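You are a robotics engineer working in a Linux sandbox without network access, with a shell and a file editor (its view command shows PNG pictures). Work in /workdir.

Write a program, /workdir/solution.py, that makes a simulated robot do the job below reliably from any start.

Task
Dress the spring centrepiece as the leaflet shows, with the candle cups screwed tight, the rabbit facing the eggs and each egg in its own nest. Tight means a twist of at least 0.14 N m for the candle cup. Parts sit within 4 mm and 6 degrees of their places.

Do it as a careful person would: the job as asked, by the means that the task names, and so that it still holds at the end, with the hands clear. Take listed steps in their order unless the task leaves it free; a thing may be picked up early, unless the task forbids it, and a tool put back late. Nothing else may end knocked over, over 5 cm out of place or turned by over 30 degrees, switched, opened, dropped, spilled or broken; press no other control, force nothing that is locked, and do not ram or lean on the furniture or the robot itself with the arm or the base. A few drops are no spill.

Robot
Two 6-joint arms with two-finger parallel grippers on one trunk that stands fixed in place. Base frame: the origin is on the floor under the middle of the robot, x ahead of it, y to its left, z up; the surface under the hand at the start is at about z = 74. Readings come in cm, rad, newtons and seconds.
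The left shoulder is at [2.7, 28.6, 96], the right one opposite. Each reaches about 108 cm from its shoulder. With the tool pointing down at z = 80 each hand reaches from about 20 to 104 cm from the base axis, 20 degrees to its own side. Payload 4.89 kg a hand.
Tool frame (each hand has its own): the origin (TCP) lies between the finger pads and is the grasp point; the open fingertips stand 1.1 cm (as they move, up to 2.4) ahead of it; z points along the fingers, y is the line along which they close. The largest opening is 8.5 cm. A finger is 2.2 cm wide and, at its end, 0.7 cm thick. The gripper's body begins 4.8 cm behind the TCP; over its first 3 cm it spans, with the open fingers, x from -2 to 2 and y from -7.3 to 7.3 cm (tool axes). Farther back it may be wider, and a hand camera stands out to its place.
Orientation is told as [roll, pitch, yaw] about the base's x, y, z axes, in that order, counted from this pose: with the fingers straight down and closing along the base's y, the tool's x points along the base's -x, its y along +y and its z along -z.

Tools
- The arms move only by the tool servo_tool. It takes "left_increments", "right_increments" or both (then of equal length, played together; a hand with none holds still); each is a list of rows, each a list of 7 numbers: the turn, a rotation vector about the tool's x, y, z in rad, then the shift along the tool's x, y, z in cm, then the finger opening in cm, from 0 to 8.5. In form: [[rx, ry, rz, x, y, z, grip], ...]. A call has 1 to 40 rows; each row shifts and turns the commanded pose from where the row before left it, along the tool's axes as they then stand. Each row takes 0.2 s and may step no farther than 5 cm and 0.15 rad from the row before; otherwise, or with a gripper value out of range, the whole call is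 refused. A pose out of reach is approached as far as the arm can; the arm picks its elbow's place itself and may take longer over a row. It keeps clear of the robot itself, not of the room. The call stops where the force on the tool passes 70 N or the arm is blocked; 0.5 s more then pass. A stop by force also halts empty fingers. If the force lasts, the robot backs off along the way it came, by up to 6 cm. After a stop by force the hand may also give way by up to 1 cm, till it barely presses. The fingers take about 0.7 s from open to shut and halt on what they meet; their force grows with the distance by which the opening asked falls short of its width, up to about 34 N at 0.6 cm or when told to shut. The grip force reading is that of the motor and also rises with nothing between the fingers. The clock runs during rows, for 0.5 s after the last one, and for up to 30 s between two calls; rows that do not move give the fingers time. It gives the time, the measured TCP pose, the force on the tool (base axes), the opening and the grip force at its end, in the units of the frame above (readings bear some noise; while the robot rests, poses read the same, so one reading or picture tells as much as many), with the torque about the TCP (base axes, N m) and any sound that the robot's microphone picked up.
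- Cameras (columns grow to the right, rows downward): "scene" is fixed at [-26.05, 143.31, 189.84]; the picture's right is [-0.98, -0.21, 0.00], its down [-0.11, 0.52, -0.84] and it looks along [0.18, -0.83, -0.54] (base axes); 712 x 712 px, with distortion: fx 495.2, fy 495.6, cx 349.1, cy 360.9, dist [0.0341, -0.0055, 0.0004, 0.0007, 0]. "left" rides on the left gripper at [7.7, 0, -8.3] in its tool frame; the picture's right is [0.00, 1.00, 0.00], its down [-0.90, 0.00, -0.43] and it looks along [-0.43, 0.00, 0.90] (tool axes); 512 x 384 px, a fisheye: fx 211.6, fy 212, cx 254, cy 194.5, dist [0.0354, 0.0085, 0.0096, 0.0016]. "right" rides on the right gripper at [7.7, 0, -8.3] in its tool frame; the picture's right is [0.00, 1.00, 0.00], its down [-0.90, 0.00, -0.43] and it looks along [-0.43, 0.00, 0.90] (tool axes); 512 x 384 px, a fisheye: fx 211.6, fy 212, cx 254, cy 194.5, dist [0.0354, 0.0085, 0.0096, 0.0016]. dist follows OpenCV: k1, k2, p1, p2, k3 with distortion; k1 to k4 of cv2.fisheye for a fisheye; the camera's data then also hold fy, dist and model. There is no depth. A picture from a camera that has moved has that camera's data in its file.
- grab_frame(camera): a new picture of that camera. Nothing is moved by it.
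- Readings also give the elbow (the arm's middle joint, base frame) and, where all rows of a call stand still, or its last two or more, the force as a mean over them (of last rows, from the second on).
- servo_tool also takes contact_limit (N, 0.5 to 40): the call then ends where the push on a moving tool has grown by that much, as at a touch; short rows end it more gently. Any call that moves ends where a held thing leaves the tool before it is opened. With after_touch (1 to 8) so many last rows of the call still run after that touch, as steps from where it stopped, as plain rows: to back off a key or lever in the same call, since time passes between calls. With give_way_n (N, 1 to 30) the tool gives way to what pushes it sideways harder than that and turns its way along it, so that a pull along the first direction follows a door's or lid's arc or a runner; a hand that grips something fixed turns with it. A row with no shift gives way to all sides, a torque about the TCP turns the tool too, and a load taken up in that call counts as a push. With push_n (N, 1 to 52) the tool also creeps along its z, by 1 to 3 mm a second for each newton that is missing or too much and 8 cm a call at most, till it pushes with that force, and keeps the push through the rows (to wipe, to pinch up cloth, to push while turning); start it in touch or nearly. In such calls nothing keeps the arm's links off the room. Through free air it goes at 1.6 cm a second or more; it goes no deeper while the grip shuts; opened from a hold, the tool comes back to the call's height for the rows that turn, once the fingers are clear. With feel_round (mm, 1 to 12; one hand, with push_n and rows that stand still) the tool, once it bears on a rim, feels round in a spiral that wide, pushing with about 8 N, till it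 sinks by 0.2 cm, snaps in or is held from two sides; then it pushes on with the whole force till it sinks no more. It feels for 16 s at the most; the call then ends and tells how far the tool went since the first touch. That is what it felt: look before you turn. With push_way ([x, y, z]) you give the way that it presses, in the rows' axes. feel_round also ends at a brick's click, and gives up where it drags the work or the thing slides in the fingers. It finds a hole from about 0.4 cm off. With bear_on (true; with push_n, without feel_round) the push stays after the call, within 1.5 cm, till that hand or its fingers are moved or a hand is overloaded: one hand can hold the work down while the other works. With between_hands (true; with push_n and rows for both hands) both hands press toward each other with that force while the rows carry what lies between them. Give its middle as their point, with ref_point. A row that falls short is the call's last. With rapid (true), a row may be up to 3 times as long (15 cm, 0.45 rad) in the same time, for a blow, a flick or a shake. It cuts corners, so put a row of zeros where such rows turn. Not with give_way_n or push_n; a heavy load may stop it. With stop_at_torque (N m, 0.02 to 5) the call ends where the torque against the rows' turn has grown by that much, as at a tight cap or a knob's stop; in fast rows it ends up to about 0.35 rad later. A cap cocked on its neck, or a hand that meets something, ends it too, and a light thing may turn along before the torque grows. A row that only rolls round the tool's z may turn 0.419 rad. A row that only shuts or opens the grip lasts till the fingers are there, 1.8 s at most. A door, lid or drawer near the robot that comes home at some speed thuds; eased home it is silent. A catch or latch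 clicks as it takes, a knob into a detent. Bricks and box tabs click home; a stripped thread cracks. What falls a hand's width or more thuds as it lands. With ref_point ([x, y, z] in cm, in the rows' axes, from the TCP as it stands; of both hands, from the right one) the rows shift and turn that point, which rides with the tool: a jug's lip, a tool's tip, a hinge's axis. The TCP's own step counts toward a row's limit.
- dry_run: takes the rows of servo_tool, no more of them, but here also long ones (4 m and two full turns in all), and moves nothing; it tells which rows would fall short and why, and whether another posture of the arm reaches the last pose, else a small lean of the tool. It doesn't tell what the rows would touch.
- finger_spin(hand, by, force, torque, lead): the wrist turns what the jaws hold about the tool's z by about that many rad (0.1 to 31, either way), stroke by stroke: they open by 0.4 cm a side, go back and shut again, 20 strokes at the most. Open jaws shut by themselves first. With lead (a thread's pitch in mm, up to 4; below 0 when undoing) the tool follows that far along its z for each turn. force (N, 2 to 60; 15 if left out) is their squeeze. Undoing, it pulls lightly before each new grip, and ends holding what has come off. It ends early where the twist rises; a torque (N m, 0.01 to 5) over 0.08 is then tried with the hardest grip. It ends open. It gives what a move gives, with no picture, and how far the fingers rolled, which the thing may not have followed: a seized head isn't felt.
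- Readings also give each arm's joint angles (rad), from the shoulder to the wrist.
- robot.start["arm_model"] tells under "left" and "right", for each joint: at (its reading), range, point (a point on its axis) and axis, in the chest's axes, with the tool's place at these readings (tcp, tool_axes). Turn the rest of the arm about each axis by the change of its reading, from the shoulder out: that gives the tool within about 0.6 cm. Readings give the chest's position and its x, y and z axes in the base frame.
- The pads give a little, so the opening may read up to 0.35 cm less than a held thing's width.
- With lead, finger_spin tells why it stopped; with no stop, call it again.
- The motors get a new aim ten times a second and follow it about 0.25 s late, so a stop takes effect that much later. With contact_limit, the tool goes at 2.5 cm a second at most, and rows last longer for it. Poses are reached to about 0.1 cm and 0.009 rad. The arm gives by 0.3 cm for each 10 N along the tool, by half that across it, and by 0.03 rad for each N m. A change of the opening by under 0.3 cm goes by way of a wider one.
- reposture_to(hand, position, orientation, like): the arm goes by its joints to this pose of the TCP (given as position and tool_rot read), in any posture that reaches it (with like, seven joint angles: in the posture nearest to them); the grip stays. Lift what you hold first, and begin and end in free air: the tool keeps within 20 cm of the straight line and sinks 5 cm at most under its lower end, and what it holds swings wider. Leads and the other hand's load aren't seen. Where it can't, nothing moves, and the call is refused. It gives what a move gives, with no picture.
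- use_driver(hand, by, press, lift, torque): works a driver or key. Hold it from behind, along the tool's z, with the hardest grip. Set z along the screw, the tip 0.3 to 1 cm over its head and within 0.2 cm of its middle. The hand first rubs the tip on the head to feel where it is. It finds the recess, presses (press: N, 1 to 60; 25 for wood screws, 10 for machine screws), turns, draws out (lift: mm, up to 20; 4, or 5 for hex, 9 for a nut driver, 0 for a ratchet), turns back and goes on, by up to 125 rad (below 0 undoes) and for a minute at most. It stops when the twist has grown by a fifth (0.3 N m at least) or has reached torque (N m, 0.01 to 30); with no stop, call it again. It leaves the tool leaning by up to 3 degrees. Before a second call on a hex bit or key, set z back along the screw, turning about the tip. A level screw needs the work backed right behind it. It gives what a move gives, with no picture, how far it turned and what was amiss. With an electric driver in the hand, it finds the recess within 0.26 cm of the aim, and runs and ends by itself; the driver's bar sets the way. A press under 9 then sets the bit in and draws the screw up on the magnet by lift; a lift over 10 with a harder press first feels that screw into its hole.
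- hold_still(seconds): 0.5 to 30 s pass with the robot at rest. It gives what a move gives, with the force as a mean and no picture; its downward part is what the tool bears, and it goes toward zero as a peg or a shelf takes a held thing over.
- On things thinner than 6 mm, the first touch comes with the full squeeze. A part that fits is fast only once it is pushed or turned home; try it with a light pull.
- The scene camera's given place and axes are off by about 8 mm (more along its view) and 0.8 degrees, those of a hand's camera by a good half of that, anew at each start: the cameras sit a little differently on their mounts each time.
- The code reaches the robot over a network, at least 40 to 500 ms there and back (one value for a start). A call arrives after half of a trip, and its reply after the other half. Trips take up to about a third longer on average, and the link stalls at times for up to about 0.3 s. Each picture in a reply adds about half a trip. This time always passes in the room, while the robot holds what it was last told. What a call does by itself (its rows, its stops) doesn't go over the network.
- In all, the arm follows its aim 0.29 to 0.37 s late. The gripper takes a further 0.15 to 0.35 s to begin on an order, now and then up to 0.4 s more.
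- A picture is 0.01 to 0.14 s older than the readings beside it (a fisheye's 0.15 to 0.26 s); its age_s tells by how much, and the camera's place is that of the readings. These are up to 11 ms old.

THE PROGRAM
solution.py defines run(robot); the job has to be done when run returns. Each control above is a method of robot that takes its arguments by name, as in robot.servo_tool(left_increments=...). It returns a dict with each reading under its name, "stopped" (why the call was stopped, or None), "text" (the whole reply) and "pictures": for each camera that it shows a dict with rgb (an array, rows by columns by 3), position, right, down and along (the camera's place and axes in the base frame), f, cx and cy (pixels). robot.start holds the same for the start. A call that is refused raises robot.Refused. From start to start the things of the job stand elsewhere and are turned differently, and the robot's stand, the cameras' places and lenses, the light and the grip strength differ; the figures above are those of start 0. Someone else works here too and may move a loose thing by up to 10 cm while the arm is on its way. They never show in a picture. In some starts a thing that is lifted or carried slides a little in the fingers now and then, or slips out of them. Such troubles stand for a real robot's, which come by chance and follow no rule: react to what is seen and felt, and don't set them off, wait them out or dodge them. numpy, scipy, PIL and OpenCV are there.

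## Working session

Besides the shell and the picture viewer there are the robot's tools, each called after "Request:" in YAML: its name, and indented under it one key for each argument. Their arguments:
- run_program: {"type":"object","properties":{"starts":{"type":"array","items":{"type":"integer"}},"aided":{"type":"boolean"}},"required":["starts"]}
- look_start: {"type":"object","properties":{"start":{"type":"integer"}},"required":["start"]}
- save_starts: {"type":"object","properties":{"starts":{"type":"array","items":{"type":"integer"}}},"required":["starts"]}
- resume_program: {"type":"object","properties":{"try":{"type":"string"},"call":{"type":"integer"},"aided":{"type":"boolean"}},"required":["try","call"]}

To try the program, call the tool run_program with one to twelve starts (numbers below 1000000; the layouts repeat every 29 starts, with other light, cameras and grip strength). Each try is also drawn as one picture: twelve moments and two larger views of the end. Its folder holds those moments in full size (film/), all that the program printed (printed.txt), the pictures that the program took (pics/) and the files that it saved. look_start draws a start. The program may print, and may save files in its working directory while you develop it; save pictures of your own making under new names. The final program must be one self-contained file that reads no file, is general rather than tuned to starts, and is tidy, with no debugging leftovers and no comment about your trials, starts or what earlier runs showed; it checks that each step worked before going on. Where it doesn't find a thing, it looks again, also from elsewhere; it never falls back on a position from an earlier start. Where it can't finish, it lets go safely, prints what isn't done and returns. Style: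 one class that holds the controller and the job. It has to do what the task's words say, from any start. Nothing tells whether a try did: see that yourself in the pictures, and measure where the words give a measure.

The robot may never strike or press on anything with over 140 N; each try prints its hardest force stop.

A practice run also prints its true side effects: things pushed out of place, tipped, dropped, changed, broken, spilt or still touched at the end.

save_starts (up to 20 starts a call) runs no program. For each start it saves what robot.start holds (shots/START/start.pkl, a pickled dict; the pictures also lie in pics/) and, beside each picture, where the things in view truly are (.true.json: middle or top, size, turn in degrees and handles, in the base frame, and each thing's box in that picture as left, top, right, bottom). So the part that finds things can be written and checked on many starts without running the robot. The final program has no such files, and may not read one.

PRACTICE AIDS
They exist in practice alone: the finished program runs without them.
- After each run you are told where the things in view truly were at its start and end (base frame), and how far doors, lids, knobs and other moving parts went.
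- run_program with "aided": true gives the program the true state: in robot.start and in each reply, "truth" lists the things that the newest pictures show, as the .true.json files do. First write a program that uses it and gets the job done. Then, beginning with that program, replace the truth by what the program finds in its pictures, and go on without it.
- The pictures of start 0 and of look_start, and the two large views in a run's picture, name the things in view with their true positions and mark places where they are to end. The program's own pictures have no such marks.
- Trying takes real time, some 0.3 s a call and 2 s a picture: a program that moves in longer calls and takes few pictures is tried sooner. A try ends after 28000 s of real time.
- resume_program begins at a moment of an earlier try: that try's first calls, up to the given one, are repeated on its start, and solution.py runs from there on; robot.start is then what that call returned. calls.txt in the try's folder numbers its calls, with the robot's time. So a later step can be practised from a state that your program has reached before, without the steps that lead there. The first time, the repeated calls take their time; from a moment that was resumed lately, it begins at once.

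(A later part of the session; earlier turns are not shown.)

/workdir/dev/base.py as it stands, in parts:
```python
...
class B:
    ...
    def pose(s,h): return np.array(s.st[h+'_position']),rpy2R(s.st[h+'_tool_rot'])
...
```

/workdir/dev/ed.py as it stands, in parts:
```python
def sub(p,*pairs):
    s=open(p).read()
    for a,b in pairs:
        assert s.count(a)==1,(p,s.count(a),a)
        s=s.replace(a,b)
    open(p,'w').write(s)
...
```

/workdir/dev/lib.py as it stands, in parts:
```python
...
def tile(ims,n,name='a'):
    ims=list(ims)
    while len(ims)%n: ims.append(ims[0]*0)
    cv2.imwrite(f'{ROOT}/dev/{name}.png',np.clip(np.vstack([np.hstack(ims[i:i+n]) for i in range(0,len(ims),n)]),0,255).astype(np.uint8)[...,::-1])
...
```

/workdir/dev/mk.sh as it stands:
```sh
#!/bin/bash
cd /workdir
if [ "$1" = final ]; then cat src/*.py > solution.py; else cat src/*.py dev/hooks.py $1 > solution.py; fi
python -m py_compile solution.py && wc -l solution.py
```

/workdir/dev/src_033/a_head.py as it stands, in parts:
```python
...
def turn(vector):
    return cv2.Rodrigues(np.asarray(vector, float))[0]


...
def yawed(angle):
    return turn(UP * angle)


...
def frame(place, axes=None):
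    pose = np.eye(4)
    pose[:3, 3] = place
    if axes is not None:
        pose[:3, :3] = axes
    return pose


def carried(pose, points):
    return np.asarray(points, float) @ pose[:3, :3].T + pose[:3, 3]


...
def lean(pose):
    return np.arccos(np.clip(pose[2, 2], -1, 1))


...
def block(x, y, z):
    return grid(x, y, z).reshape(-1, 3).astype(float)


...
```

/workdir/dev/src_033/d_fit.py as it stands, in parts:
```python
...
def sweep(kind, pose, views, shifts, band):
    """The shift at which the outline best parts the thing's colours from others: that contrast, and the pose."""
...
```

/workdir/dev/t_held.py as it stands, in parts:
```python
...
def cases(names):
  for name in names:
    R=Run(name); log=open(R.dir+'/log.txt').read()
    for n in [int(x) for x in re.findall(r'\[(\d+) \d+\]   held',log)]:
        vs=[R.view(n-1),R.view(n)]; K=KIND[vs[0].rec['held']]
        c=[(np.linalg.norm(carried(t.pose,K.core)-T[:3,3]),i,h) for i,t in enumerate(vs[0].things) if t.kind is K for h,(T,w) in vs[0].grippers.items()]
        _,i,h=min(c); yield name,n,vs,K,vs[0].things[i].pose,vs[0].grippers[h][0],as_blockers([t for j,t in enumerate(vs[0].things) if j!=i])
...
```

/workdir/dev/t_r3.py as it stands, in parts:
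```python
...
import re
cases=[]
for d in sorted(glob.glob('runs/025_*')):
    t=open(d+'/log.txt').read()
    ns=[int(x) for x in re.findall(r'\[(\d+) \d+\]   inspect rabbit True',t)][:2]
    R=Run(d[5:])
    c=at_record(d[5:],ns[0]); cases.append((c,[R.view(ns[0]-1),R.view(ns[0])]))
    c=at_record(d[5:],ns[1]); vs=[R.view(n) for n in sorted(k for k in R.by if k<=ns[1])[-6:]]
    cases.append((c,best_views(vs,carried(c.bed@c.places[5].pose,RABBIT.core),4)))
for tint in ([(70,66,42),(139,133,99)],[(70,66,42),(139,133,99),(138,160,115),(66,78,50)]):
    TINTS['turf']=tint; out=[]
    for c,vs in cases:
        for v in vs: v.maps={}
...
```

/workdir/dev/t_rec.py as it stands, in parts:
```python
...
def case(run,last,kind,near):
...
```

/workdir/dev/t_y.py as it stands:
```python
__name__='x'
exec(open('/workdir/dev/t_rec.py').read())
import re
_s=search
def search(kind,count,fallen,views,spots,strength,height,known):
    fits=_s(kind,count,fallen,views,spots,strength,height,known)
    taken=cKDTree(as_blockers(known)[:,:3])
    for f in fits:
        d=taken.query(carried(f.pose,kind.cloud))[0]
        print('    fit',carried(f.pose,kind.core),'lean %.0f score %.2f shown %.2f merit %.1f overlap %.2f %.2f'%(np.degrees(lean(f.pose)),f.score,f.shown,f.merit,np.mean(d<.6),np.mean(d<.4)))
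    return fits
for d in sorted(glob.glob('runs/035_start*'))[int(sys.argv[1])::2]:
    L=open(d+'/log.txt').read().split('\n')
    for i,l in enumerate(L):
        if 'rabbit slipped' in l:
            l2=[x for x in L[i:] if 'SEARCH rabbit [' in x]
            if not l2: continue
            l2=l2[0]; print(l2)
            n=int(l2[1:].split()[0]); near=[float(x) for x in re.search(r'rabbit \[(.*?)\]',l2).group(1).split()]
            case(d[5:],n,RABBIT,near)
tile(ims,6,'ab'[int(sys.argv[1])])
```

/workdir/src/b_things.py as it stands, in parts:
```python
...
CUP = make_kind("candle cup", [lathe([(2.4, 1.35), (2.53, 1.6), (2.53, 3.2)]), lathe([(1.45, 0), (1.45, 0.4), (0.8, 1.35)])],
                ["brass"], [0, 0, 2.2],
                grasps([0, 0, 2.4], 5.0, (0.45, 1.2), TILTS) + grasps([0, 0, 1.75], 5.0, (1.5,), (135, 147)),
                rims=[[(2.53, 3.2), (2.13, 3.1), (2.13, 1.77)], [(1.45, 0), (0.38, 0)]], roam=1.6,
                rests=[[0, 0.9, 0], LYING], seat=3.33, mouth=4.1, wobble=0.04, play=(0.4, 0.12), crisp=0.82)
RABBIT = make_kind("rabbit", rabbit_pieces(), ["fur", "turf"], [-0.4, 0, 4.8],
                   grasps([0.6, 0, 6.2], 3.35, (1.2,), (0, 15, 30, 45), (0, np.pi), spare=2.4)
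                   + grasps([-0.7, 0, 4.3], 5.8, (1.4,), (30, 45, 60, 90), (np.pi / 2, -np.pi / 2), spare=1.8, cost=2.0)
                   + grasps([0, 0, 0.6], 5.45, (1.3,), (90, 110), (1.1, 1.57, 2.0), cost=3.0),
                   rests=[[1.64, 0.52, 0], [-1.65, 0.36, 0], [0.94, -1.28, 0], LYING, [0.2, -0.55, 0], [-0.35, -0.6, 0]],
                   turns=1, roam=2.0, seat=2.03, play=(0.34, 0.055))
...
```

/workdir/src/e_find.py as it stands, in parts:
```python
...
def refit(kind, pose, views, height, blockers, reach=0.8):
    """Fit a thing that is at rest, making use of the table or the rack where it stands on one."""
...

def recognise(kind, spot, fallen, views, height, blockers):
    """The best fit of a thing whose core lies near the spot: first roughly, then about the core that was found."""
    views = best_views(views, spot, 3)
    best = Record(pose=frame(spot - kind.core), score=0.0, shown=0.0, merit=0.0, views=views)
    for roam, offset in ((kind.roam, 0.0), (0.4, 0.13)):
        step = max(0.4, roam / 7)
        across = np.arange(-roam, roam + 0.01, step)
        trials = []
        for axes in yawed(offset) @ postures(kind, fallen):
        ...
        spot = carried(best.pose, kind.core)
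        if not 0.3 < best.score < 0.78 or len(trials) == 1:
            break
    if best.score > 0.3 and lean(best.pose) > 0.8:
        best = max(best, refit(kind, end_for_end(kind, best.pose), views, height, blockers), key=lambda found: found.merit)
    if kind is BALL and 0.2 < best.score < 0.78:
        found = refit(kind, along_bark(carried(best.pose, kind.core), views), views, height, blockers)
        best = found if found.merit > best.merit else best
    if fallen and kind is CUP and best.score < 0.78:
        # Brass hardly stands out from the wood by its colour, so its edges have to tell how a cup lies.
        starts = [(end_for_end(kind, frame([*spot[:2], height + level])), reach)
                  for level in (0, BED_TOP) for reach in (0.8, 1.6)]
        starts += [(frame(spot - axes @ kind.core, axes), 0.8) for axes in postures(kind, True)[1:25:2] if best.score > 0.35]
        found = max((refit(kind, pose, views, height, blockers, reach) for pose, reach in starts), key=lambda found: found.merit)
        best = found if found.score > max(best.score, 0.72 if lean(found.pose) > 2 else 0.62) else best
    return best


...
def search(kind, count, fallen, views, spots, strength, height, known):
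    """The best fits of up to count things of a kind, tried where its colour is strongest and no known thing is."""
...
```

View /workdir/dev/a.png

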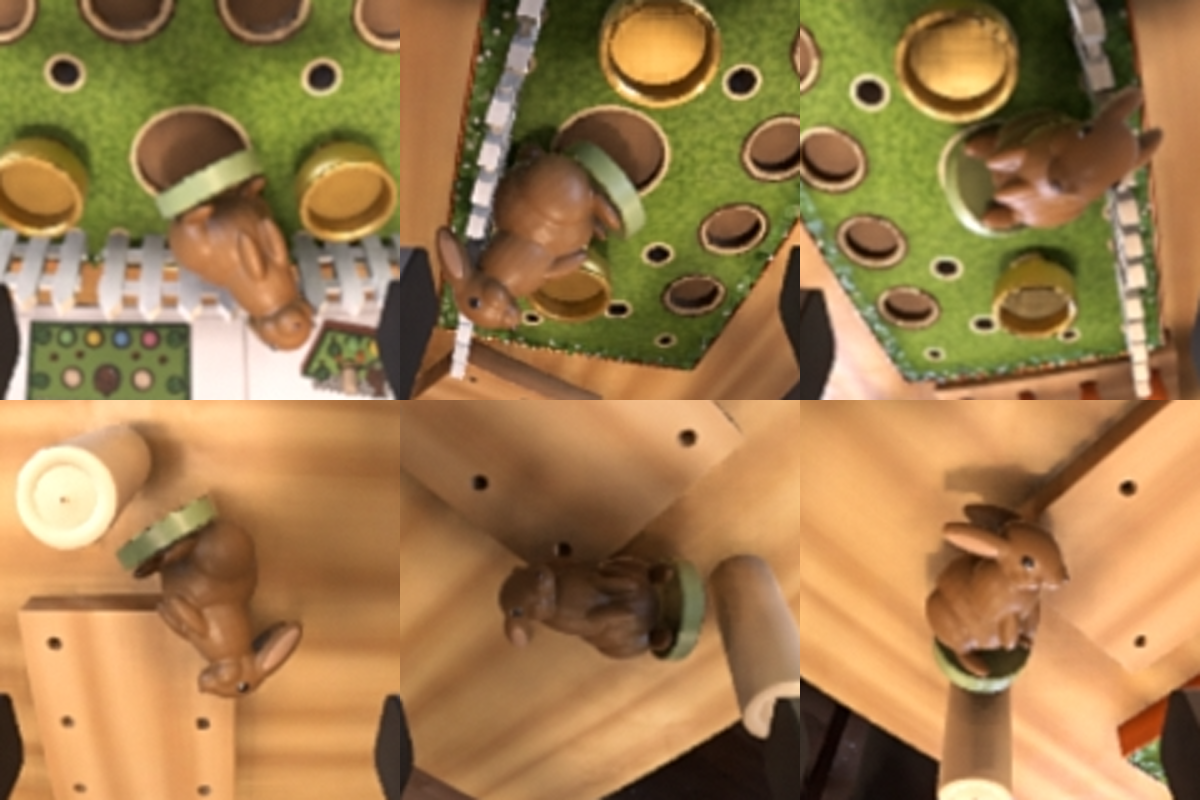

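```bash
cd /workdir && cat runs/0{15,16,17,24,25,30,32,33,34}_start*/printed.txt | grep "slipped out" | sort | uniq -c; sed -n '/^def sweep/,/^def /p' src/d_fit.py; cat > dev/t_z.py <<'E'
__name__='x'
exec(open('/workdir/dev/t_rec.py').read())
_r=recognise
def recognise(kind,spot,*a):
    t=time.time(); f=_r(kind,spot,*a); print('    try',spot,carried(f.pose,kind.core),'lean %.0f score %.2f shown %.2f merit %.1f  %.1fs'%(np.degrees(lean(f.pose)),f.score,f.shown,f.merit,time.time()-t), f.pose[2,:3]); return f
if sys.argv[1]=='1':
    RABBIT.rests=[turn([0,t,0])@yawed(s) for t,n in ((.5,5),(.9,8),(1.3,10),(1.7,10)) for s in np.arange(n)*2*np.pi/n]
case('036_start208',225,RABBIT,[79.11,-13.53,77])
case('036_start214',202,RABBIT,[64.91,37.26,77])
tile(ims,3,'ab'[int(sys.argv[1])])
E
(timeout 500 python dev/t_z.py 0 > /tmp/y0 2>&1 & timeout 500 python dev/t_z.py 1 > /tmp/y1 2>&1; wait); cat /tmp/y0 /tmp/y1
```

```text
      2 Trouble: the boxwood ball slipped out of the fingers.
      5 Trouble: the candle cup slipped out of the fingers.
      1 Trouble: the pink egg slipped out of the fingers.
      1 Trouble: the rabbit slipped out of the fingers.
      3 Trouble: the tall candle slipped out of the fingers.
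def sweep(kind, pose, views, shifts, band):
    """The shift at which the outline best parts the thing's colours from others: that contrast, and the pose."""
    total = np.zeros(len(shifts))
    for view in views:
        points, normals = outline(kind, pose, view.pose[:3, 3], max(0.5, kind.radius / 12))
        visible = sees(view, points)
        if visible.sum() > 5:
            pixels = project(view, points[visible])
            slopes = project(view, points[visible, None] + np.eye(3)) - pixels[:, None]
            out = band * np.einsum("nk,nkp->np", normals[visible], slopes)
            pixels = (pixels + np.tensordot(shifts, slopes, (1, 1))).astype(np.float32)
            inner, outer = (sample(likeness(view, kind.tints), pixels + s * out.astype(np.float32)) for s in (-1, 1))
            total += (inner.sum(1) - 0.8 * outer.sum(1)) / 255
    return total.max(), shifted(pose, shifts[total.argmax()])


def best_views(views, point, count):
    try [ 78.4  -33.5   80.97] [ 79.9  -32.82  78.79] lean 92 score 0.33 shown 2.67 merit 7.7  2.5s [ 0.81  0.59 -0.03]
    try [ 74.2  -32.8   80.97] [ 74.63 -32.47  79.12] lean 91 score 0.35 shown 2.95 merit 13.0  2.5s [ 0.8   0.61 -0.02]
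    try [ 87.5  -29.3   78.97] [ 87.5  -29.3   78.97] lean 0 score 0.00 shown 0.00 merit 0.0  1.2s [0. 0. 1.]
    try [88.2   0.8  75.97] [89.65 -0.14 78.09] lean 97 score 0.33 shown 1.44 merit 3.5  1.7s [-0.33  0.94 -0.12]
    try [ 81.2  -32.8   79.97] [ 81.29 -32.51  78.81] lean 97 score 0.34 shown 2.64 merit 11.4  2.4s [ 0.81  0.57 -0.11]
    try [ 65.1  -14.6   80.97] [ 65.1  -14.6   80.97] lean 0 score 0.00 shown 0.00 merit 0.0  1.2s [0. 0. 1.]
    try [ 87.5  -23.7   80.97] [ 86.14 -21.92  81.47] lean 3 score 0.29 shown 1.46 merit 2.0  1.2s [ 0.03 -0.04  1.  ]
    try [ 84.   -32.8   78.97] [ 84.   -32.8   78.97] lean 0 score 0.00 shown 0.00 merit 0.0  1.2s [0. 0. 1.]
    try [ 87.5  -26.5   76.97] [ 85.54 -26.71  77.2 ] lean 97 score 0.31 shown 1.41 merit 1.5  1.9s [ 0.87  0.49 -0.12]
    try [83.3   5.7  77.97] [83.3   5.7  77.97] lean 0 score 0.00 shown 0.00 merit 0.0  1.3s [0. 0. 1.]
    try [ 88.9  -21.6   80.97] [ 89.39 -21.93  79.17] lean 98 score 0.33 shown 1.88 merit 6.0  2.4s [-0.26  0.95 -0.14]
    try [62.3  -2.7  80.97] [62.3  -2.7  80.97] lean 0 score 0.00 shown 0.00 merit 0.0  1.2s [0. 0. 1.]
    try [78.4   6.4  79.97] [78.4   6.4  79.97] lean 0 score 0.00 shown 0.00 merit 0.0  1.2s [0. 0. 1.]
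    try [75.6   5.7  79.97] [75.6   5.7  79.97] lean 0 score 0.00 shown 0.00 merit 0.0  1.3s [0. 0. 1.]
    try [ 65.1  -11.8   80.97] [ 65.1  -11.8   80.97] lean 0 score 0.00 shown 0.00 merit 0.0  0.8s [0. 0. 1.]
    try [ 82.6  -10.4   80.97] [ 82.21 -10.82  81.08] lean 42 score 0.41 shown 2.81 merit 31.9  1.9s [0.61 0.27 0.75]
    try [ 86.1  -28.6   80.97] [ 86.1  -28.6   80.97] lean 0 score 0.00 shown 0.00 merit 0.0  1.2s [0. 0. 1.]
    try [86.8   1.5  80.97] [86.8   1.5  80.97] lean 0 score 0.00 shown 0.00 merit 0.0  0.8s [0. 0. 1.]
    try [ 81.2  -12.5   78.97] [ 81.28 -12.69  77.42] lean 96 score 0.44 shown 2.24 merit 34.5  2.1s [-0.3  -0.95 -0.11]
    try [ 72.8  -32.1   78.97] [ 72.8  -32.1   78.97] lean 0 score 0.00 shown 0.00 merit 0.0  1.4s [0. 0. 1.]
    try [ 78.4  -32.1   79.97] [ 76.6  -34.02  78.09] lean 95 score 0.31 shown 2.67 merit 2.4  2.2s [-0.16 -0.98 -0.09]
    try [ 85.4  -31.4   80.97] [ 83.71 -33.36  78.89] lean 91 score 0.32 shown 2.10 merit 4.8  2.3s [ 0.85  0.52 -0.02]
    try [86.8  -1.3  79.97] [86.59 -1.21 80.18] lean 38 score 0.37 shown 1.44 merit 7.5  2.1s [0.6  0.14 0.79]
    try [ 86.1  -25.8   80.97] [ 85.44 -26.46  79.52] lean 93 score 0.30 shown 1.19 merit 0.1  1.5s [ 0.9   0.44 -0.06]
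    try [ 69.3  -10.4   76.97] [ 69.3  -10.4   76.97] lean 0 score 0.00 shown 0.00 merit 0.0  1.2s [0. 0. 1.]
    try [86.1   4.3  80.97] [86.1   4.3  80.97] lean 0 score 0.00 shown 0.00 merit 0.0  1.2s [0. 0. 1.]
    try [ 75.6  -32.1   80.97] [ 74.72 -32.58  79.04] lean 90 score 0.34 shown 2.92 merit 11.9  2.5s [ 0.8   0.6  -0.01]
    try [ 79.8  -10.4   80.97] [ 81.5  -11.52  78.51] lean 96 score 0.39 shown 2.15 merit 23.4  2.6s [ 0.8   0.59 -0.1 ]
    try [ 81.2  -32.1   80.97] [ 81.31 -32.61  78.76] lean 96 score 0.34 shown 2.62 merit 11.4  2.4s [ 0.82  0.56 -0.1 ]
    try [ 69.3  -16.    76.97] [ 69.87 -15.16  78.11] lean 97 score 0.32 shown 2.95 merit 5.9  2.1s [-0.35  0.93 -0.12]
036_start208 rabbit 51.7s None
    try [66.4  38.2  74.99] [65.06 37.38 78.1 ] lean 83 score 0.51 shown 2.89 merit 55.4  1.8s [-0.98  0.18  0.13]
    try [67.8  35.4  77.99] [65.08 37.28 78.17] lean 82 score 0.52 shown 2.89 merit 59.5  2.0s [-0.97  0.17  0.15]
    try [75.5  53.6  80.99] [75.5  53.6  80.99] lean 0 score 0.00 shown 0.00 merit 0.0  1.0s [0. 0. 1.]
    try [71.3  52.2  79.99] [71.3  52.2  79.99] lean 0 score 0.00 shown 0.00 merit 0.0  1.2s [0. 0. 1.]
    try [71.3  55.7  79.99] [71.3  55.7  79.99] lean 0 score 0.00 shown 0.00 merit 0.0  0.9s [0. 0. 1.]
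    try [71.3  38.9  74.99] [71.3  38.9  74.99] lean 0 score 0.00 shown 0.00 merit 0.0  0.8s [0. 0. 1.]
    try [64.3  41.   74.99] [64.3  41.   74.99] lean 0 score 0.00 shown 0.00 merit 0.0  0.7s [0. 0. 1.]
    try [70.6  41.7  80.99] [70.6  41.7  80.99] lean 0 score 0.00 shown 0.00 merit 0.0  1.2s [0. 0. 1.]
    try [67.1  32.6  80.99] [67.1  32.6  80.99] lean 0 score 0.00 shown 0.00 merit 0.0  1.4s [0. 0. 1.]
    try [74.1  38.9  74.99] [74.1  38.9  74.99] lean 0 score 0.00 shown 0.00 merit 0.0  0.7s [0. 0. 1.]
    try [75.5  50.8  80.99] [75.5  50.8  80.99] lean 0 score 0.00 shown 0.00 merit 0.0  0.9s [0. 0. 1.]
    try [71.3  49.4  79.99] [71.3  49.4  79.99] lean 0 score 0.00 shown 0.00 merit 0.0  0.9s [0. 0. 1.]
    try [78.3  39.6  75.99] [78.3  39.6  75.99] lean 0 score 0.00 shown 0.00 merit 0.0  0.8s [0. 0. 1.]
    try [81.8  34.   79.99] [81.8  34.   79.99] lean 0 score 0.00 shown 0.00 merit 0.0  1.2s [0. 0. 1.]
    try [69.2  53.6  74.99] [69.2  53.6  74.99] lean 0 score 0.00 shown 0.00 merit 0.0  0.7s [0. 0. 1.]
    try [73.4  21.4  76.99] [74.38 19.95 79.04] lean 91 score 0.30 shown 1.52 merit 0.8  0.8s [-1.    0.08 -0.02]
036_start214 rabbit 17.0s (array([65.08, 37.28, 78.17]), np.float64(81.54737228426958))
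  no grasp takes the rabbit to its place
    try [ 78.4  -33.5   80.97] [ 77.59 -32.85  78.37] lean 101 score 0.34 shown 2.76 merit 10.9  9.7s [ 0.98 -0.04 -0.19]
    try [ 74.2  -32.8   80.97] [ 74.2  -32.8   80.97] lean 0 score 0.00 shown 0.00 merit 0.0  5.2s [0. 0. 1.]
    try [ 87.5  -29.3   78.97] [ 87.5  -29.3   78.97] lean 0 score 0.00 shown 0.00 merit 0.0  5.1s [0. 0. 1.]
    try [88.2   0.8  75.97] [89.41 -1.15 78.66] lean 54 score 0.32 shown 1.16 merit 2.6  7.2s [-0.   -0.81  0.58]
    try [ 81.2  -32.8   79.97] [ 80.33 -33.57  78.02] lean 102 score 0.31 shown 2.52 merit 2.8  9.9s [-0.37 -0.9  -0.22]
    try [ 65.1  -14.6   80.97] [ 65.1  -14.6   80.97] lean 0 score 0.00 shown 0.00 merit 0.0  5.1s [0. 0. 1.]
    try [ 87.5  -23.7   80.97] [ 86.14 -21.92  81.47] lean 3 score 0.29 shown 1.46 merit 2.0  5.3s [ 0.03 -0.04  1.  ]
    try [ 84.   -32.8   78.97] [ 81.96 -34.11  77.65] lean 100 score 0.34 shown 2.34 merit 10.9  8.4s [-0.8  -0.57 -0.17]
    try [ 87.5  -26.5   76.97] [ 87.5  -26.5   76.97] lean 0 score 0.00 shown 0.00 merit 0.0  5.1s [0. 0. 1.]
    try [83.3   5.7  77.97] [83.3   5.7  77.97] lean 0 score 0.00 shown 0.00 merit 0.0  5.6s [0. 0. 1.]
    try [ 88.9  -21.6   80.97] [ 88.4  -20.96  80.63] lean 1 score 0.38 shown 1.60 merit 11.5  8.6s [-0.01  0.01  1.  ]
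    try [62.3  -2.7  80.97] [62.3  -2.7  80.97] lean 0 score 0.00 shown 0.00 merit 0.0  5.2s [0. 0. 1.]
    try [78.4   6.4  79.97] [78.4   6.4  79.97] lean 0 score 0.00 shown 0.00 merit 0.0  5.0s [0. 0. 1.]
    try [75.6   5.7  79.97] [75.6   5.7  79.97] lean 0 score 0.00 shown 0.00 merit 0.0  5.3s [0. 0. 1.]
    try [ 65.1  -11.8   80.97] [ 65.1  -11.8   80.97] lean 0 score 0.00 shown 0.00 merit 0.0  3.6s [0. 0. 1.]
    try [ 82.6  -10.4   80.97] [ 82.06 -10.94  80.86] lean 54 score 0.68 shown 2.81 merit 116.0  9.8s [0.55 0.6  0.58]
    try [ 86.1  -28.6   80.97] [ 86.1  -28.6   80.97] lean 0 score 0.00 shown 0.00 merit 0.0  5.4s [0. 0. 1.]
036_start208 rabbit 110.0s (array([ 82.06, -10.94,  80.86]), np.float64(54.34203818131242))
  plan left [0.6, 0, 6.2] 3.35  cost 14.9 room -0.0 2.0
    try [66.4  38.2  74.99] [64.97 37.61 77.68] lean 78 score 0.75 shown 2.89 merit 142.0  3.6s [ 0.7  -0.68  0.21]
    try [65.7  33.3  76.99] [65.7  33.3  76.99] lean 0 score 0.00 shown 0.00 merit 0.0  4.9s [0. 0. 1.]
036_start214 rabbit 8.7s (array([64.97, 37.61, 77.68]), np.float64(77.71341940653015))
  plan left [-0.7, 0, 4.3] 5.8 relay cost 12.7 room 0.6 2.0
```

```bash
cd /workdir && python - <<'E'
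exec(open('dev/ed.py').read())
sub('src/e_find.py',("""def recognise(kind, spot, fallen""",'''def tumbled(kind, core, views):
    """The likeliest poses of a thing that leans on something, whichever way up, with its core near this point."""
    turns = [yawed(yaw) @ turn([0, tilt, 0]) @ yawed(spin) for tilt, count in ((0.5, 5), (0.9, 8), (1.3, 10), (1.7, 10))
             for spin in np.arange(count) * 2 * np.pi / count for yaw in np.arange(24) * np.pi / 12]
    shifts = block(*[np.arange(-1.5, 1.6, 0.5)] * 3)
    trials = [sweep(kind, frame(core - axes @ kind.core, axes), views, shifts, 0.3) for axes in turns]
    return [pose for _, pose in sorted(trials, key=lambda trial: -trial[0])[:12]]


def recognise(kind, spot, fallen'''),
("""    if fallen and kind is CUP and best.score < 0.78:
""","""    if fallen and kind is RABBIT and best.merit > 18 and best.score < 0.72:
        fits = [refit(kind, pose, views, height, blockers) for pose in tumbled(kind, carried(best.pose, kind.core), views)]
        best = max([best] + fits, key=lambda found: found.merit)
    if fallen and kind is CUP and best.score < 0.78:
"""))
E
sed -i "s/glob.glob('runs\/035_start\*')/glob.glob('runs\/03[56]_start*')/" dev/t_y.py
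python - <<'E'
s=open('/workdir/dev/t_y.py').read()
s=s[:s.index('for d in sorted')]+'''cases=[]
for d in sorted(glob.glob('runs/03[56]_start*')):
    L=[x for x in open(d+'/log.txt').read().split('\\n') if 'SEARCH rabbit [' in x][:3]
    cases+=[(d,l) for l in L if d[5:8]=='036' and d[-3:] in('203','208','214','218') or d[5:8]=='035' and l is L[0] and d[-3:] in ('200','208','218')]
for d,l2 in cases[int(sys.argv[1])::2]:
    print(l2)
    n=int(l2[1:].split()[0]); near=[float(x) for x in re.search(r'rabbit \\[(.*?)\\]',l2).group(1).split()]
    case(d[5:],n,RABBIT,near)
tile(ims,6,'ab'[int(sys.argv[1])])
'''
open('/workdir/dev/t_y.py','w').write(s)
E
(timeout 560 python dev/t_y.py 0 > /tmp/y0 2>&1 & timeout 560 python dev/t_y.py 1 > /tmp/y1 2>&1; wait); cat /tmp/y0 /tmp/y1
```

```text
[188 514] SEARCH rabbit [ 61.86 -12.27  76.98] None
035_start200 rabbit 120.5s None
[236 653] SEARCH rabbit [71.78 -8.26 76.99] None
    fit [73.94 -8.   81.42] lean 36 score 0.57 shown 2.96 merit 75.9 overlap 0.01 0.00
035_start218 rabbit 64.4s (array([73.94, -8.  , 81.42]), np.float64(35.99172526317971))
  plan right [0.6, 0, 6.2] 3.35  cost 1.6 room 1.5 2.0
[256 738] SEARCH rabbit [63.62 22.71 76.98] (array([63.68, 22.69, 76.23]), 101)
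    fit [63.68 22.69 76.24] lean 101 score 0.66 shown 2.82 merit 111.8 overlap 0.00 0.00
036_start203 rabbit 17.2s (array([63.68, 22.69, 76.24]), np.float64(101.01760286184621))
  no grasp takes the rabbit to its place
[225 614] SEARCH rabbit [ 79.11 -13.53  76.97] None
    fit [ 82.11 -10.97  80.84] lean 53 score 0.62 shown 2.79 merit 96.4 overlap 0.07 0.04
036_start208 rabbit 46.8s (array([ 82.11, -10.97,  80.84]), np.float64(53.1116238262242))
  plan left [0.6, 0, 6.2] 3.35  cost 13.0 room 0.1 2.0
[168 496] SEARCH rabbit [74.12  2.52 76.99] None
036_start214 rabbit 55.6s None
[330 905] SEARCH rabbit [64.55 16.98 76.99] None
    fit [65.   37.59 77.63] lean 78 score 0.71 shown 2.52 merit 102.5 overlap 0.00 0.00
036_start214 rabbit 9.6s (array([65.  , 37.59, 77.63]), np.float64(77.86333363618631))
  plan left [-0.7, 0, 4.3] 5.8 relay cost 12.9 room 0.5 2.0
[224 648] SEARCH rabbit [ 72.23 -11.82  77.  ] (array([72.86, -8.86, 80.33]), 87)
    fit [73.4 -8.8 80.5] lean 80 score 0.53 shown 2.65 merit 66.9 overlap 0.04 0.02
036_start218 rabbit 63.1s (array([73.4, -8.8, 80.5]), np.float64(79.99647657702036))
  plan left [0, 0, 0.6] 5.45 relay cost 20.9 room 0.6 2.0
[216 594] SEARCH rabbit [ 78.92 -13.6   76.98] None
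    fit [ 81.29 -15.83  81.09] lean 47 score 0.67 shown 2.94 merit 110.2 overlap 0.02 0.01
035_start208 rabbit 84.8s (array([ 81.29, -15.83,  81.09]), np.float64(46.75565890428734))
  plan right [0.6, 0, 6.2] 3.35  cost 3.1 room 0.6 2.0
[218 609] SEARCH rabbit [ 79.99 -10.98  76.98] None
036_start203 rabbit 48.6s None
[457 1160] SEARCH rabbit [70.55 -8.49 76.98] None
036_start203 rabbit 35.7s None
[564 1422] SEARCH rabbit [ 69.9  -10.19  76.97] None
    fit [ 82.05 -10.95  80.89] lean 54 score 0.69 shown 2.47 merit 100.8 overlap 0.07 0.04
036_start208 rabbit 40.4s (array([ 82.05, -10.95,  80.89]), np.float64(53.743464243364684))
  plan left [0.6, 0, 6.2] 3.35  cost 15.5 room -0.0 1.9
[202 615] SEARCH rabbit [64.91 37.26 76.99] (array([65.08, 37.28, 78.17]), 82)
    fit [64.97 37.62 77.66] lean 77 score 0.74 shown 2.88 merit 135.3 overlap 0.00 0.00
036_start214 rabbit 7.5s (array([64.97, 37.62, 77.66]), np.float64(77.40526696470549))
  plan left [-0.7, 0, 4.3] 5.8 relay cost 12.9 room 0.5 2.0
[205 583] SEARCH rabbit [71.7  -8.29 77.  ] (array([ 72.27, -11.85,  81.72]), 44)
    fit [ 71.99 -12.1   81.13] lean 54 score 0.64 shown 2.97 merit 102.9 overlap 0.02 0.01
036_start218 rabbit 50.1s (array([ 71.99, -12.1 ,  81.13]), np.float64(53.85749002536474))
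  plan right [0.6, 0, 6.2] 3.35  cost 18.1 room -0.1 2.0
[233 692] SEARCH rabbit [72.86 -8.86 77.  ] None
    fit [73.46 -9.11 80.39] lean 78 score 0.53 shown 2.59 merit 61.3 overlap 0.02 0.01
036_start218 rabbit 87.0s (array([73.46, -9.11, 80.39]), np.float64(78.39467439770866))
  plan right [0.6, 0, 6.2] 3.35  cost 11.1 room 0.1 2.0
```

View /workdir/dev/a.png

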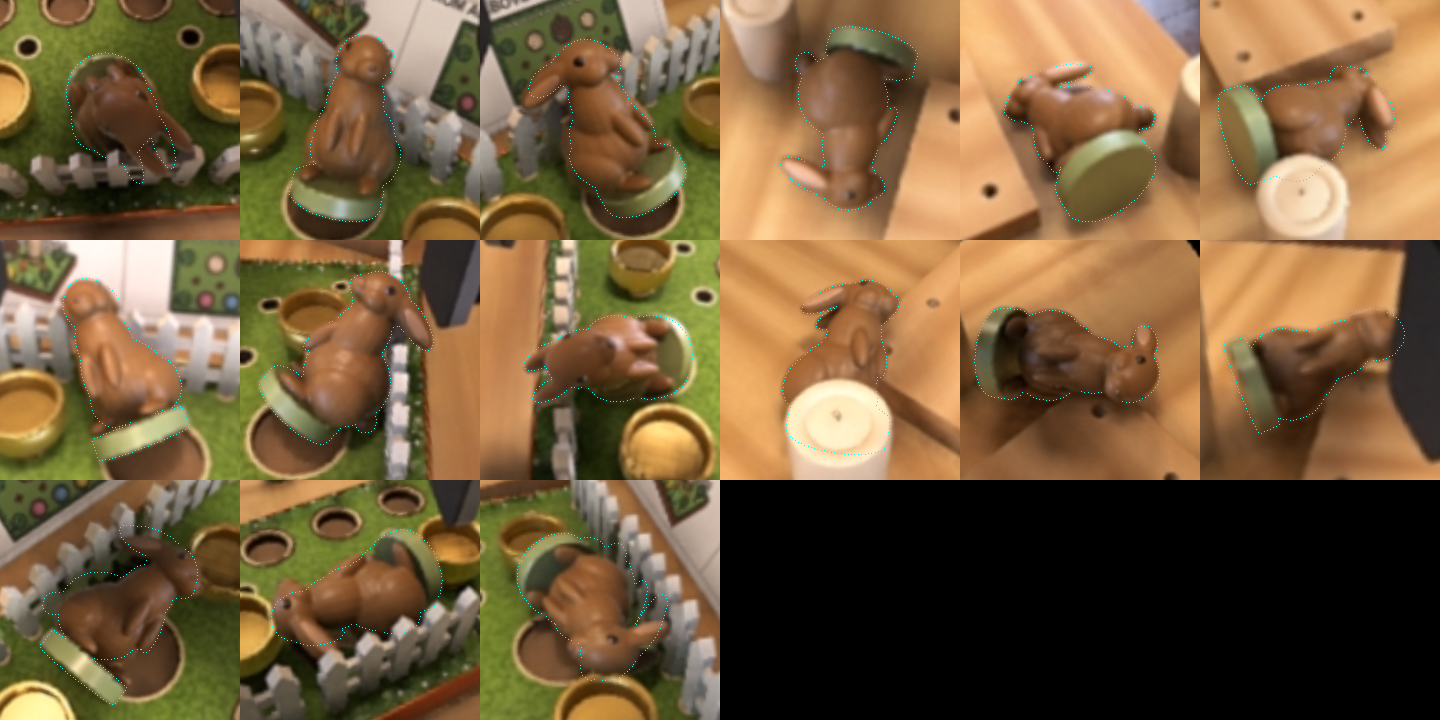

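```bash
cd /workdir && dev/mk.sh dev/x_drop.py
```

```text
2009 solution.py
```

Request:
run_program:
  starts: [203,208,214,218]

```text
start 203: the program ran to its end; ended at 1598 s after 694 calls; force stops 0; side effects: none; picture: runs/037_start203/film.png
truly, at the start (base frame, cm): moss bed middle [77.4, -11.2, 76.0], turned -85.0 degrees; picket fence middle [69.8, 20.4, 78.7], turned -95.0 degrees; picket fence middle [75.2, 19.9, 78.7], turned -95.0 degrees; picket fence middle [80.7, 19.4, 78.7], turned -95.0 degrees; wooden carrot middle [69.5, -36.0, 78.5], turned -90.0 degrees; boxwood ball middle [99.7, -47.8, 75.8], turned 0.0 degrees; wooden carrot middle [74.7, -36.0, 78.5], turned -90.0 degrees; boxwood ball middle [80.0, -45.8, 76.4], turned -48.0 degrees; wooden carrot middle [79.9, -36.0, 78.5], turned -90.0 degrees; boxwood ball middle [59.1, -33.7, 75.8], turned 48.0 degrees; wooden carrot middle [85.1, -36.0, 78.5], turned -90.0 degrees; boxwood ball middle [68.1, -50.3, 75.8], turned 26.0 degrees; wooden egg middle [59.2, -51.0, 76.4], turned -104.0 degrees; wooden egg middle [68.1, -58.3, 76.4], turned -99.0 degrees; wooden egg middle [76.8, -54.1, 76.4], turned -154.0 degrees; wooden egg middle [56.6, -21.2, 76.4], turned 164.0 degrees
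truly, at the end (base frame, cm): moss bed middle [77.4, -11.2, 76.0], turned -85.0 degrees; picket fence middle [86.1, -21.5, 78.9], turned -85.0 degrees; picket fence middle [85.3, -10.5, 78.9], turned -85.0 degrees; picket fence middle [84.3, 0.4, 78.9], turned -86.0 degrees; wooden carrot middle [74.4, 0.8, 78.7], turned -86.0 degrees; boxwood ball middle [82.0, -25.7, 78.8], turned 170.0 degrees; wooden carrot middle [74.1, -5.1, 78.7], turned -85.0 degrees; boxwood ball middle [72.0, -26.6, 78.8], turned 99.0 degrees; wooden carrot middle [75.0, -17.6, 78.7], turned -85.0 degrees; boxwood ball middle [79.8, 4.1, 78.8], turned 108.0 degrees; wooden carrot middle [76.4, -23.6, 78.7], turned -70.0 degrees; boxwood ball middle [69.5, 3.1, 78.8], turned 95.0 degrees; wooden egg middle [70.2, -2.3, 78.1], turned 20.0 degrees; wooden egg middle [70.4, -8.5, 78.1], turned -127.0 degrees; wooden egg middle [71.1, -14.8, 78.1], turned -133.0 degrees; wooden egg middle [71.6, -21.1, 78.1], turned -116.0 degrees
{'egg': 3, 'candle cup': 2, 'rabbit': 1}
Trouble: the candle cup slipped out of the fingers.
Trouble: the rabbit slipped out of the fingers.
Trouble: the rabbit slipped out of the fingers.
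Trouble: the boxwood ball has slid too far in the fingers.
Trouble: the blue egg slipped out of the fingers.
The centrepiece is dressed.
[691 1598] cpu 159 mem 462

start 208: the program ran to its end; ended at 1346 s after 584 calls; force stops 0; side effects: none; picture: runs/037_start208/film.png
truly, at the start (base frame, cm): moss bed middle [76.5, -13.5, 76.0], turned -91.0 degrees; picket fence middle [75.8, 20.5, 78.7], turned -116.0 degrees; picket fence middle [80.8, 18.1, 78.7], turned -116.0 degrees; picket fence middle [85.7, 15.7, 78.7], turned -116.0 degrees; wooden carrot middle [69.5, -36.0, 78.5], turned -90.0 degrees; boxwood ball middle [64.3, -45.0, 75.8], turned -134.0 degrees; wooden carrot middle [74.7, -36.0, 78.5], turned -90.0 degrees; boxwood ball middle [73.8, -50.3, 75.8], turned -135.0 degrees; wooden carrot middle [79.9, -36.0, 78.5], turned -90.0 degrees; boxwood ball middle [63.5, -54.8, 75.7], turned 16.0 degrees; wooden carrot middle [85.1, -36.0, 78.5], turned -90.0 degrees; boxwood ball middle [95.5, -43.4, 75.8], turned -128.0 degrees; wooden egg middle [57.7, -24.9, 76.4], turned -104.0 degrees; wooden egg middle [81.6, -50.3, 76.4], turned -59.0 degrees; wooden egg middle [60.2, -39.4, 76.4], turned 87.0 degrees; wooden egg middle [60.3, -3.7, 76.4], turned -13.0 degrees
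truly, at the end (base frame, cm): moss bed middle [76.4, -13.6, 76.0], turned -91.0 degrees; picket fence middle [84.1, -24.7, 78.9], turned -91.0 degrees; picket fence middle [84.3, -13.7, 78.9], turned -91.0 degrees; picket fence middle [84.6, -2.8, 78.9], turned 89.0 degrees; wooden carrot middle [74.7, -1.3, 78.7], turned -92.0 degrees; boxwood ball middle [69.5, -28.3, 78.8], turned 73.0 degrees; wooden carrot middle [73.8, -7.3, 78.7], turned -91.0 degrees; boxwood ball middle [79.8, -28.7, 78.8], turned 59.0 degrees; wooden carrot middle [73.5, -19.7, 78.7], turned -92.0 degrees; boxwood ball middle [80.5, 1.3, 78.8], turned 136.0 degrees; wooden carrot middle [74.2, -25.7, 78.7], turned -76.0 degrees; boxwood ball middle [70.1, 1.5, 78.8], turned 97.0 degrees; wooden egg middle [70.2, -4.0, 78.1], turned -16.0 degrees; wooden egg middle [70.0, -10.1, 78.1], turned -24.0 degrees; wooden egg middle [69.8, -16.6, 78.1], turned 101.0 degrees; wooden egg middle [69.6, -22.8, 78.1], turned 45.0 degrees
{'egg': 3, 'rabbit': 1, 'candle cup': 2}
Trouble: the candle cup slipped out of the fingers.
Trouble: the rabbit slipped out of the fingers.
Trouble: the boxwood ball has slid too far in the fingers.
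Trouble: the blue egg slipped out of the fingers.
The centrepiece is dressed.
[581 1346] cpu 93 mem 438

start 214: the program ran to its end; ended at 2205 s after 1027 calls; force stops 0; side effects: cp ball1 on the floor; picture: runs/037_start214/film.png
truly, at the start (base frame, cm): moss bed middle [71.6, 2.4, 76.0], turned -88.0 degrees; picket fence middle [68.1, 32.6, 78.7], turned -89.0 degrees; picket fence middle [73.6, 32.6, 78.7], turned -89.0 degrees; picket fence middle [79.1, 32.7, 78.7], turned -89.0 degrees; wooden carrot middle [64.5, -21.0, 78.5], turned -90.0 degrees; boxwood ball middle [68.9, -33.3, 75.8], turned -90.0 degrees; wooden carrot middle [69.7, -21.0, 78.5], turned -90.0 degrees; boxwood ball middle [53.8, -23.3, 75.8], turned -47.0 degrees; wooden carrot middle [74.9, -21.0, 78.5], turned -90.0 degrees; boxwood ball middle [85.5, -34.7, 75.8], turned -110.0 degrees; wooden carrot middle [80.1, -21.0, 78.5], turned -90.0 degrees; boxwood ball middle [88.9, -20.2, 75.8], turned 130.0 degrees; wooden egg middle [56.1, 3.5, 76.4], turned 117.0 degrees; wooden egg middle [70.9, -40.7, 76.4], turned 45.0 degrees; wooden egg middle [53.2, -2.8, 76.4], turned -44.0 degrees; wooden egg middle [54.2, -11.8, 76.4], turned -142.0 degrees
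truly, at the end (base frame, cm): moss bed middle [71.5, 2.4, 76.0], turned -88.0 degrees; picket fence middle [79.7, -8.4, 78.9], turned -89.0 degrees; picket fence middle [79.4, 2.6, 78.9], turned 92.0 degrees; picket fence middle [79.0, 13.6, 78.9], turned 91.0 degrees; wooden carrot middle [69.2, 14.6, 78.7], turned -89.0 degrees; boxwood ball middle [74.3, 17.4, 78.8], turned 115.0 degrees; wooden carrot middle [68.5, 8.5, 78.7], turned -88.0 degrees; wooden carrot middle [68.9, -3.9, 78.7], turned -88.0 degrees; boxwood ball middle [75.6, -12.6, 78.8], turned 61.0 degrees; wooden carrot middle [69.9, -9.8, 78.7], turned -74.0 degrees; boxwood ball middle [64.5, 17.1, 78.8], turned -157.0 degrees; wooden egg middle [64.7, 11.7, 78.1], turned 59.0 degrees; wooden egg middle [64.8, 5.3, 78.1], turned 92.0 degrees; wooden egg middle [64.9, -0.9, 78.1], turned 70.0 degrees; wooden egg middle [65.2, -7.1, 78.1], turned -141.0 degrees; small rabbit middle [74.5, 2.6, 81.1], turned -89.0 degrees
{'boxwood ball': 3, 'candle': 2, 'rabbit': 1}
Trouble: the rabbit slipped out of the fingers.
Trouble: the boxwood ball slipped out of the fingers.
Trouble: the boxwood ball wasn't found.
Trouble: the boxwood ball wasn't found.
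Trouble: the boxwood ball wasn't found.
Trouble: the tall candle slipped out of the fingers.
Trouble: the boxwood ball wasn't found.
Trouble: the boxwood ball wasn't found.
Trouble: the boxwood ball wasn't found.
Trouble: the boxwood ball wasn't found.
Not done: boxwood ball.
[1024 2205] cpu 297 mem 513

start 218: the program ran to its end; ended at 1888 s after 767 calls; force stops 0; side effects: none; picture: runs/037_start218/film.png
truly, at the start (base frame, cm): moss bed middle [69.2, -8.4, 76.0], turned -88.0 degrees; picket fence middle [67.4, 19.4, 78.7], turned -78.0 degrees; picket fence middle [72.8, 20.6, 78.7], turned -78.0 degrees; picket fence middle [78.2, 21.7, 78.7], turned -78.0 degrees; wooden carrot middle [59.5, -31.0, 78.5], turned -90.0 degrees; boxwood ball middle [52.3, -23.1, 75.8], turned 65.0 degrees; wooden carrot middle [64.7, -31.0, 78.5], turned -90.0 degrees; boxwood ball middle [57.0, -47.0, 75.8], turned 49.0 degrees; wooden carrot middle [69.9, -31.0, 78.5], turned -90.0 degrees; boxwood ball middle [80.5, -44.0, 75.8], turned -71.0 degrees; wooden carrot middle [75.1, -31.0, 78.5], turned -90.0 degrees; boxwood ball middle [50.7, -34.9, 75.8], turned -148.0 degrees; wooden egg middle [65.0, -52.4, 76.4], turned -93.0 degrees; wooden egg middle [50.8, -14.8, 76.4], turned -26.0 degrees; wooden egg middle [55.0, -55.9, 76.4], turned -40.0 degrees; wooden egg middle [50.2, -6.8, 76.4], turned 141.0 degrees
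truly, at the end (base frame, cm): moss bed middle [69.1, -8.4, 76.0], turned -88.0 degrees; picket fence middle [77.4, -19.2, 78.9], turned -88.0 degrees; picket fence middle [77.1, -8.2, 78.9], turned -88.0 degrees; picket fence middle [76.7, 2.8, 78.9], turned -89.0 degrees; wooden carrot middle [66.8, 3.8, 78.7], turned -88.0 degrees; boxwood ball middle [72.2, 6.6, 78.8], turned 136.0 degrees; wooden carrot middle [66.2, -2.2, 78.7], turned -88.0 degrees; boxwood ball middle [73.0, -23.2, 78.8], turned 62.0 degrees; wooden carrot middle [66.6, -14.7, 78.7], turned -73.0 degrees; boxwood ball middle [63.2, -23.4, 78.8], turned 107.0 degrees; wooden carrot middle [67.6, -20.6, 78.7], turned -74.0 degrees; boxwood ball middle [62.3, 6.4, 78.8], turned 121.0 degrees; wooden egg middle [62.3, 0.8, 78.1], turned 16.0 degrees; wooden egg middle [62.6, -5.4, 78.1], turned -10.0 degrees; wooden egg middle [62.8, -11.6, 78.1], turned 54.0 degrees; wooden egg middle [62.8, -18.0, 78.1], turned -157.0 degrees
{'egg': 2, 'rabbit': 1, 'candle': 1}
Trouble: the rabbit slipped out of the fingers.
Trouble: the fingers missed the rabbit.
Trouble: the fingers missed the rabbit.
Trouble: the yellow egg slipped out of the fingers.
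Trouble: the short candle slipped out of the fingers.
The centrepiece is dressed.
[764 1888] cpu 552 mem 626
```

```bash
cd /workdir && dev/mk.sh final && cp solution.py dev/final_038.py && cp -r src dev/src_038 && awk 'length>130' solution.py | wc -l; grep -n "open(\|pickle\|imwrite\|truth\|^class \|print(" solution.py; python -m pyflakes solution.py 2>&1 | head; cat dev/off.py
```

```text
1857 solution.py
0
1110:class Centrepiece:
1792:            print(f"Trouble: {trouble}.")
1853:        print("Not done: " + ", ".join(left) + "." if left else "The centrepiece is dressed.")
python3.13: No module named pyflakes
import numpy as np,sys
P={'f':[(7.88,b) for b in(-11,0,11)],'c':[(-2,12.2),(-2.81,6.25),(-2.81,-6.25),(-2,-12.2)],'b':[(a,b) for a in(3.49,-6.6) for b in(14.9,-14.9)],'e':[(-6.6,b) for b in(9.39,3.12,-3.12,-9.39)]}
K='fffcbcbcbcbeeee'
for line in sys.stdin:
    if not line.strip(): continue
    v=[float(x) for x in line.replace(',',' ').split()]; s,bx,by,t=v[:4]; pts=np.reshape(v[4:],(-1,2))
    best=None
    for dt in np.arange(-.5,.51,.05):
        a=np.radians(t+90+dt); R=np.array([[np.cos(a),-np.sin(a)],[np.sin(a),np.cos(a)]]); q=(pts-[bx,by])@R
        d=np.array([np.linalg.norm(np.array(P[k])-p,axis=1).min() if k!='e' else np.linalg.norm(np.array(P[k][i-11])-p) for i,(k,p) in enumerate(zip(K,q))])
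        c=sum(x*x for k,x in zip(K,d) if k in'fc')
        if best is None or c<best[0]: best=(c,d)
    d=best[1]; print(int(s),{k:round(float(max(x for kk,x in zip(K,d) if kk==k)),2) for k in'fcbe'})
```

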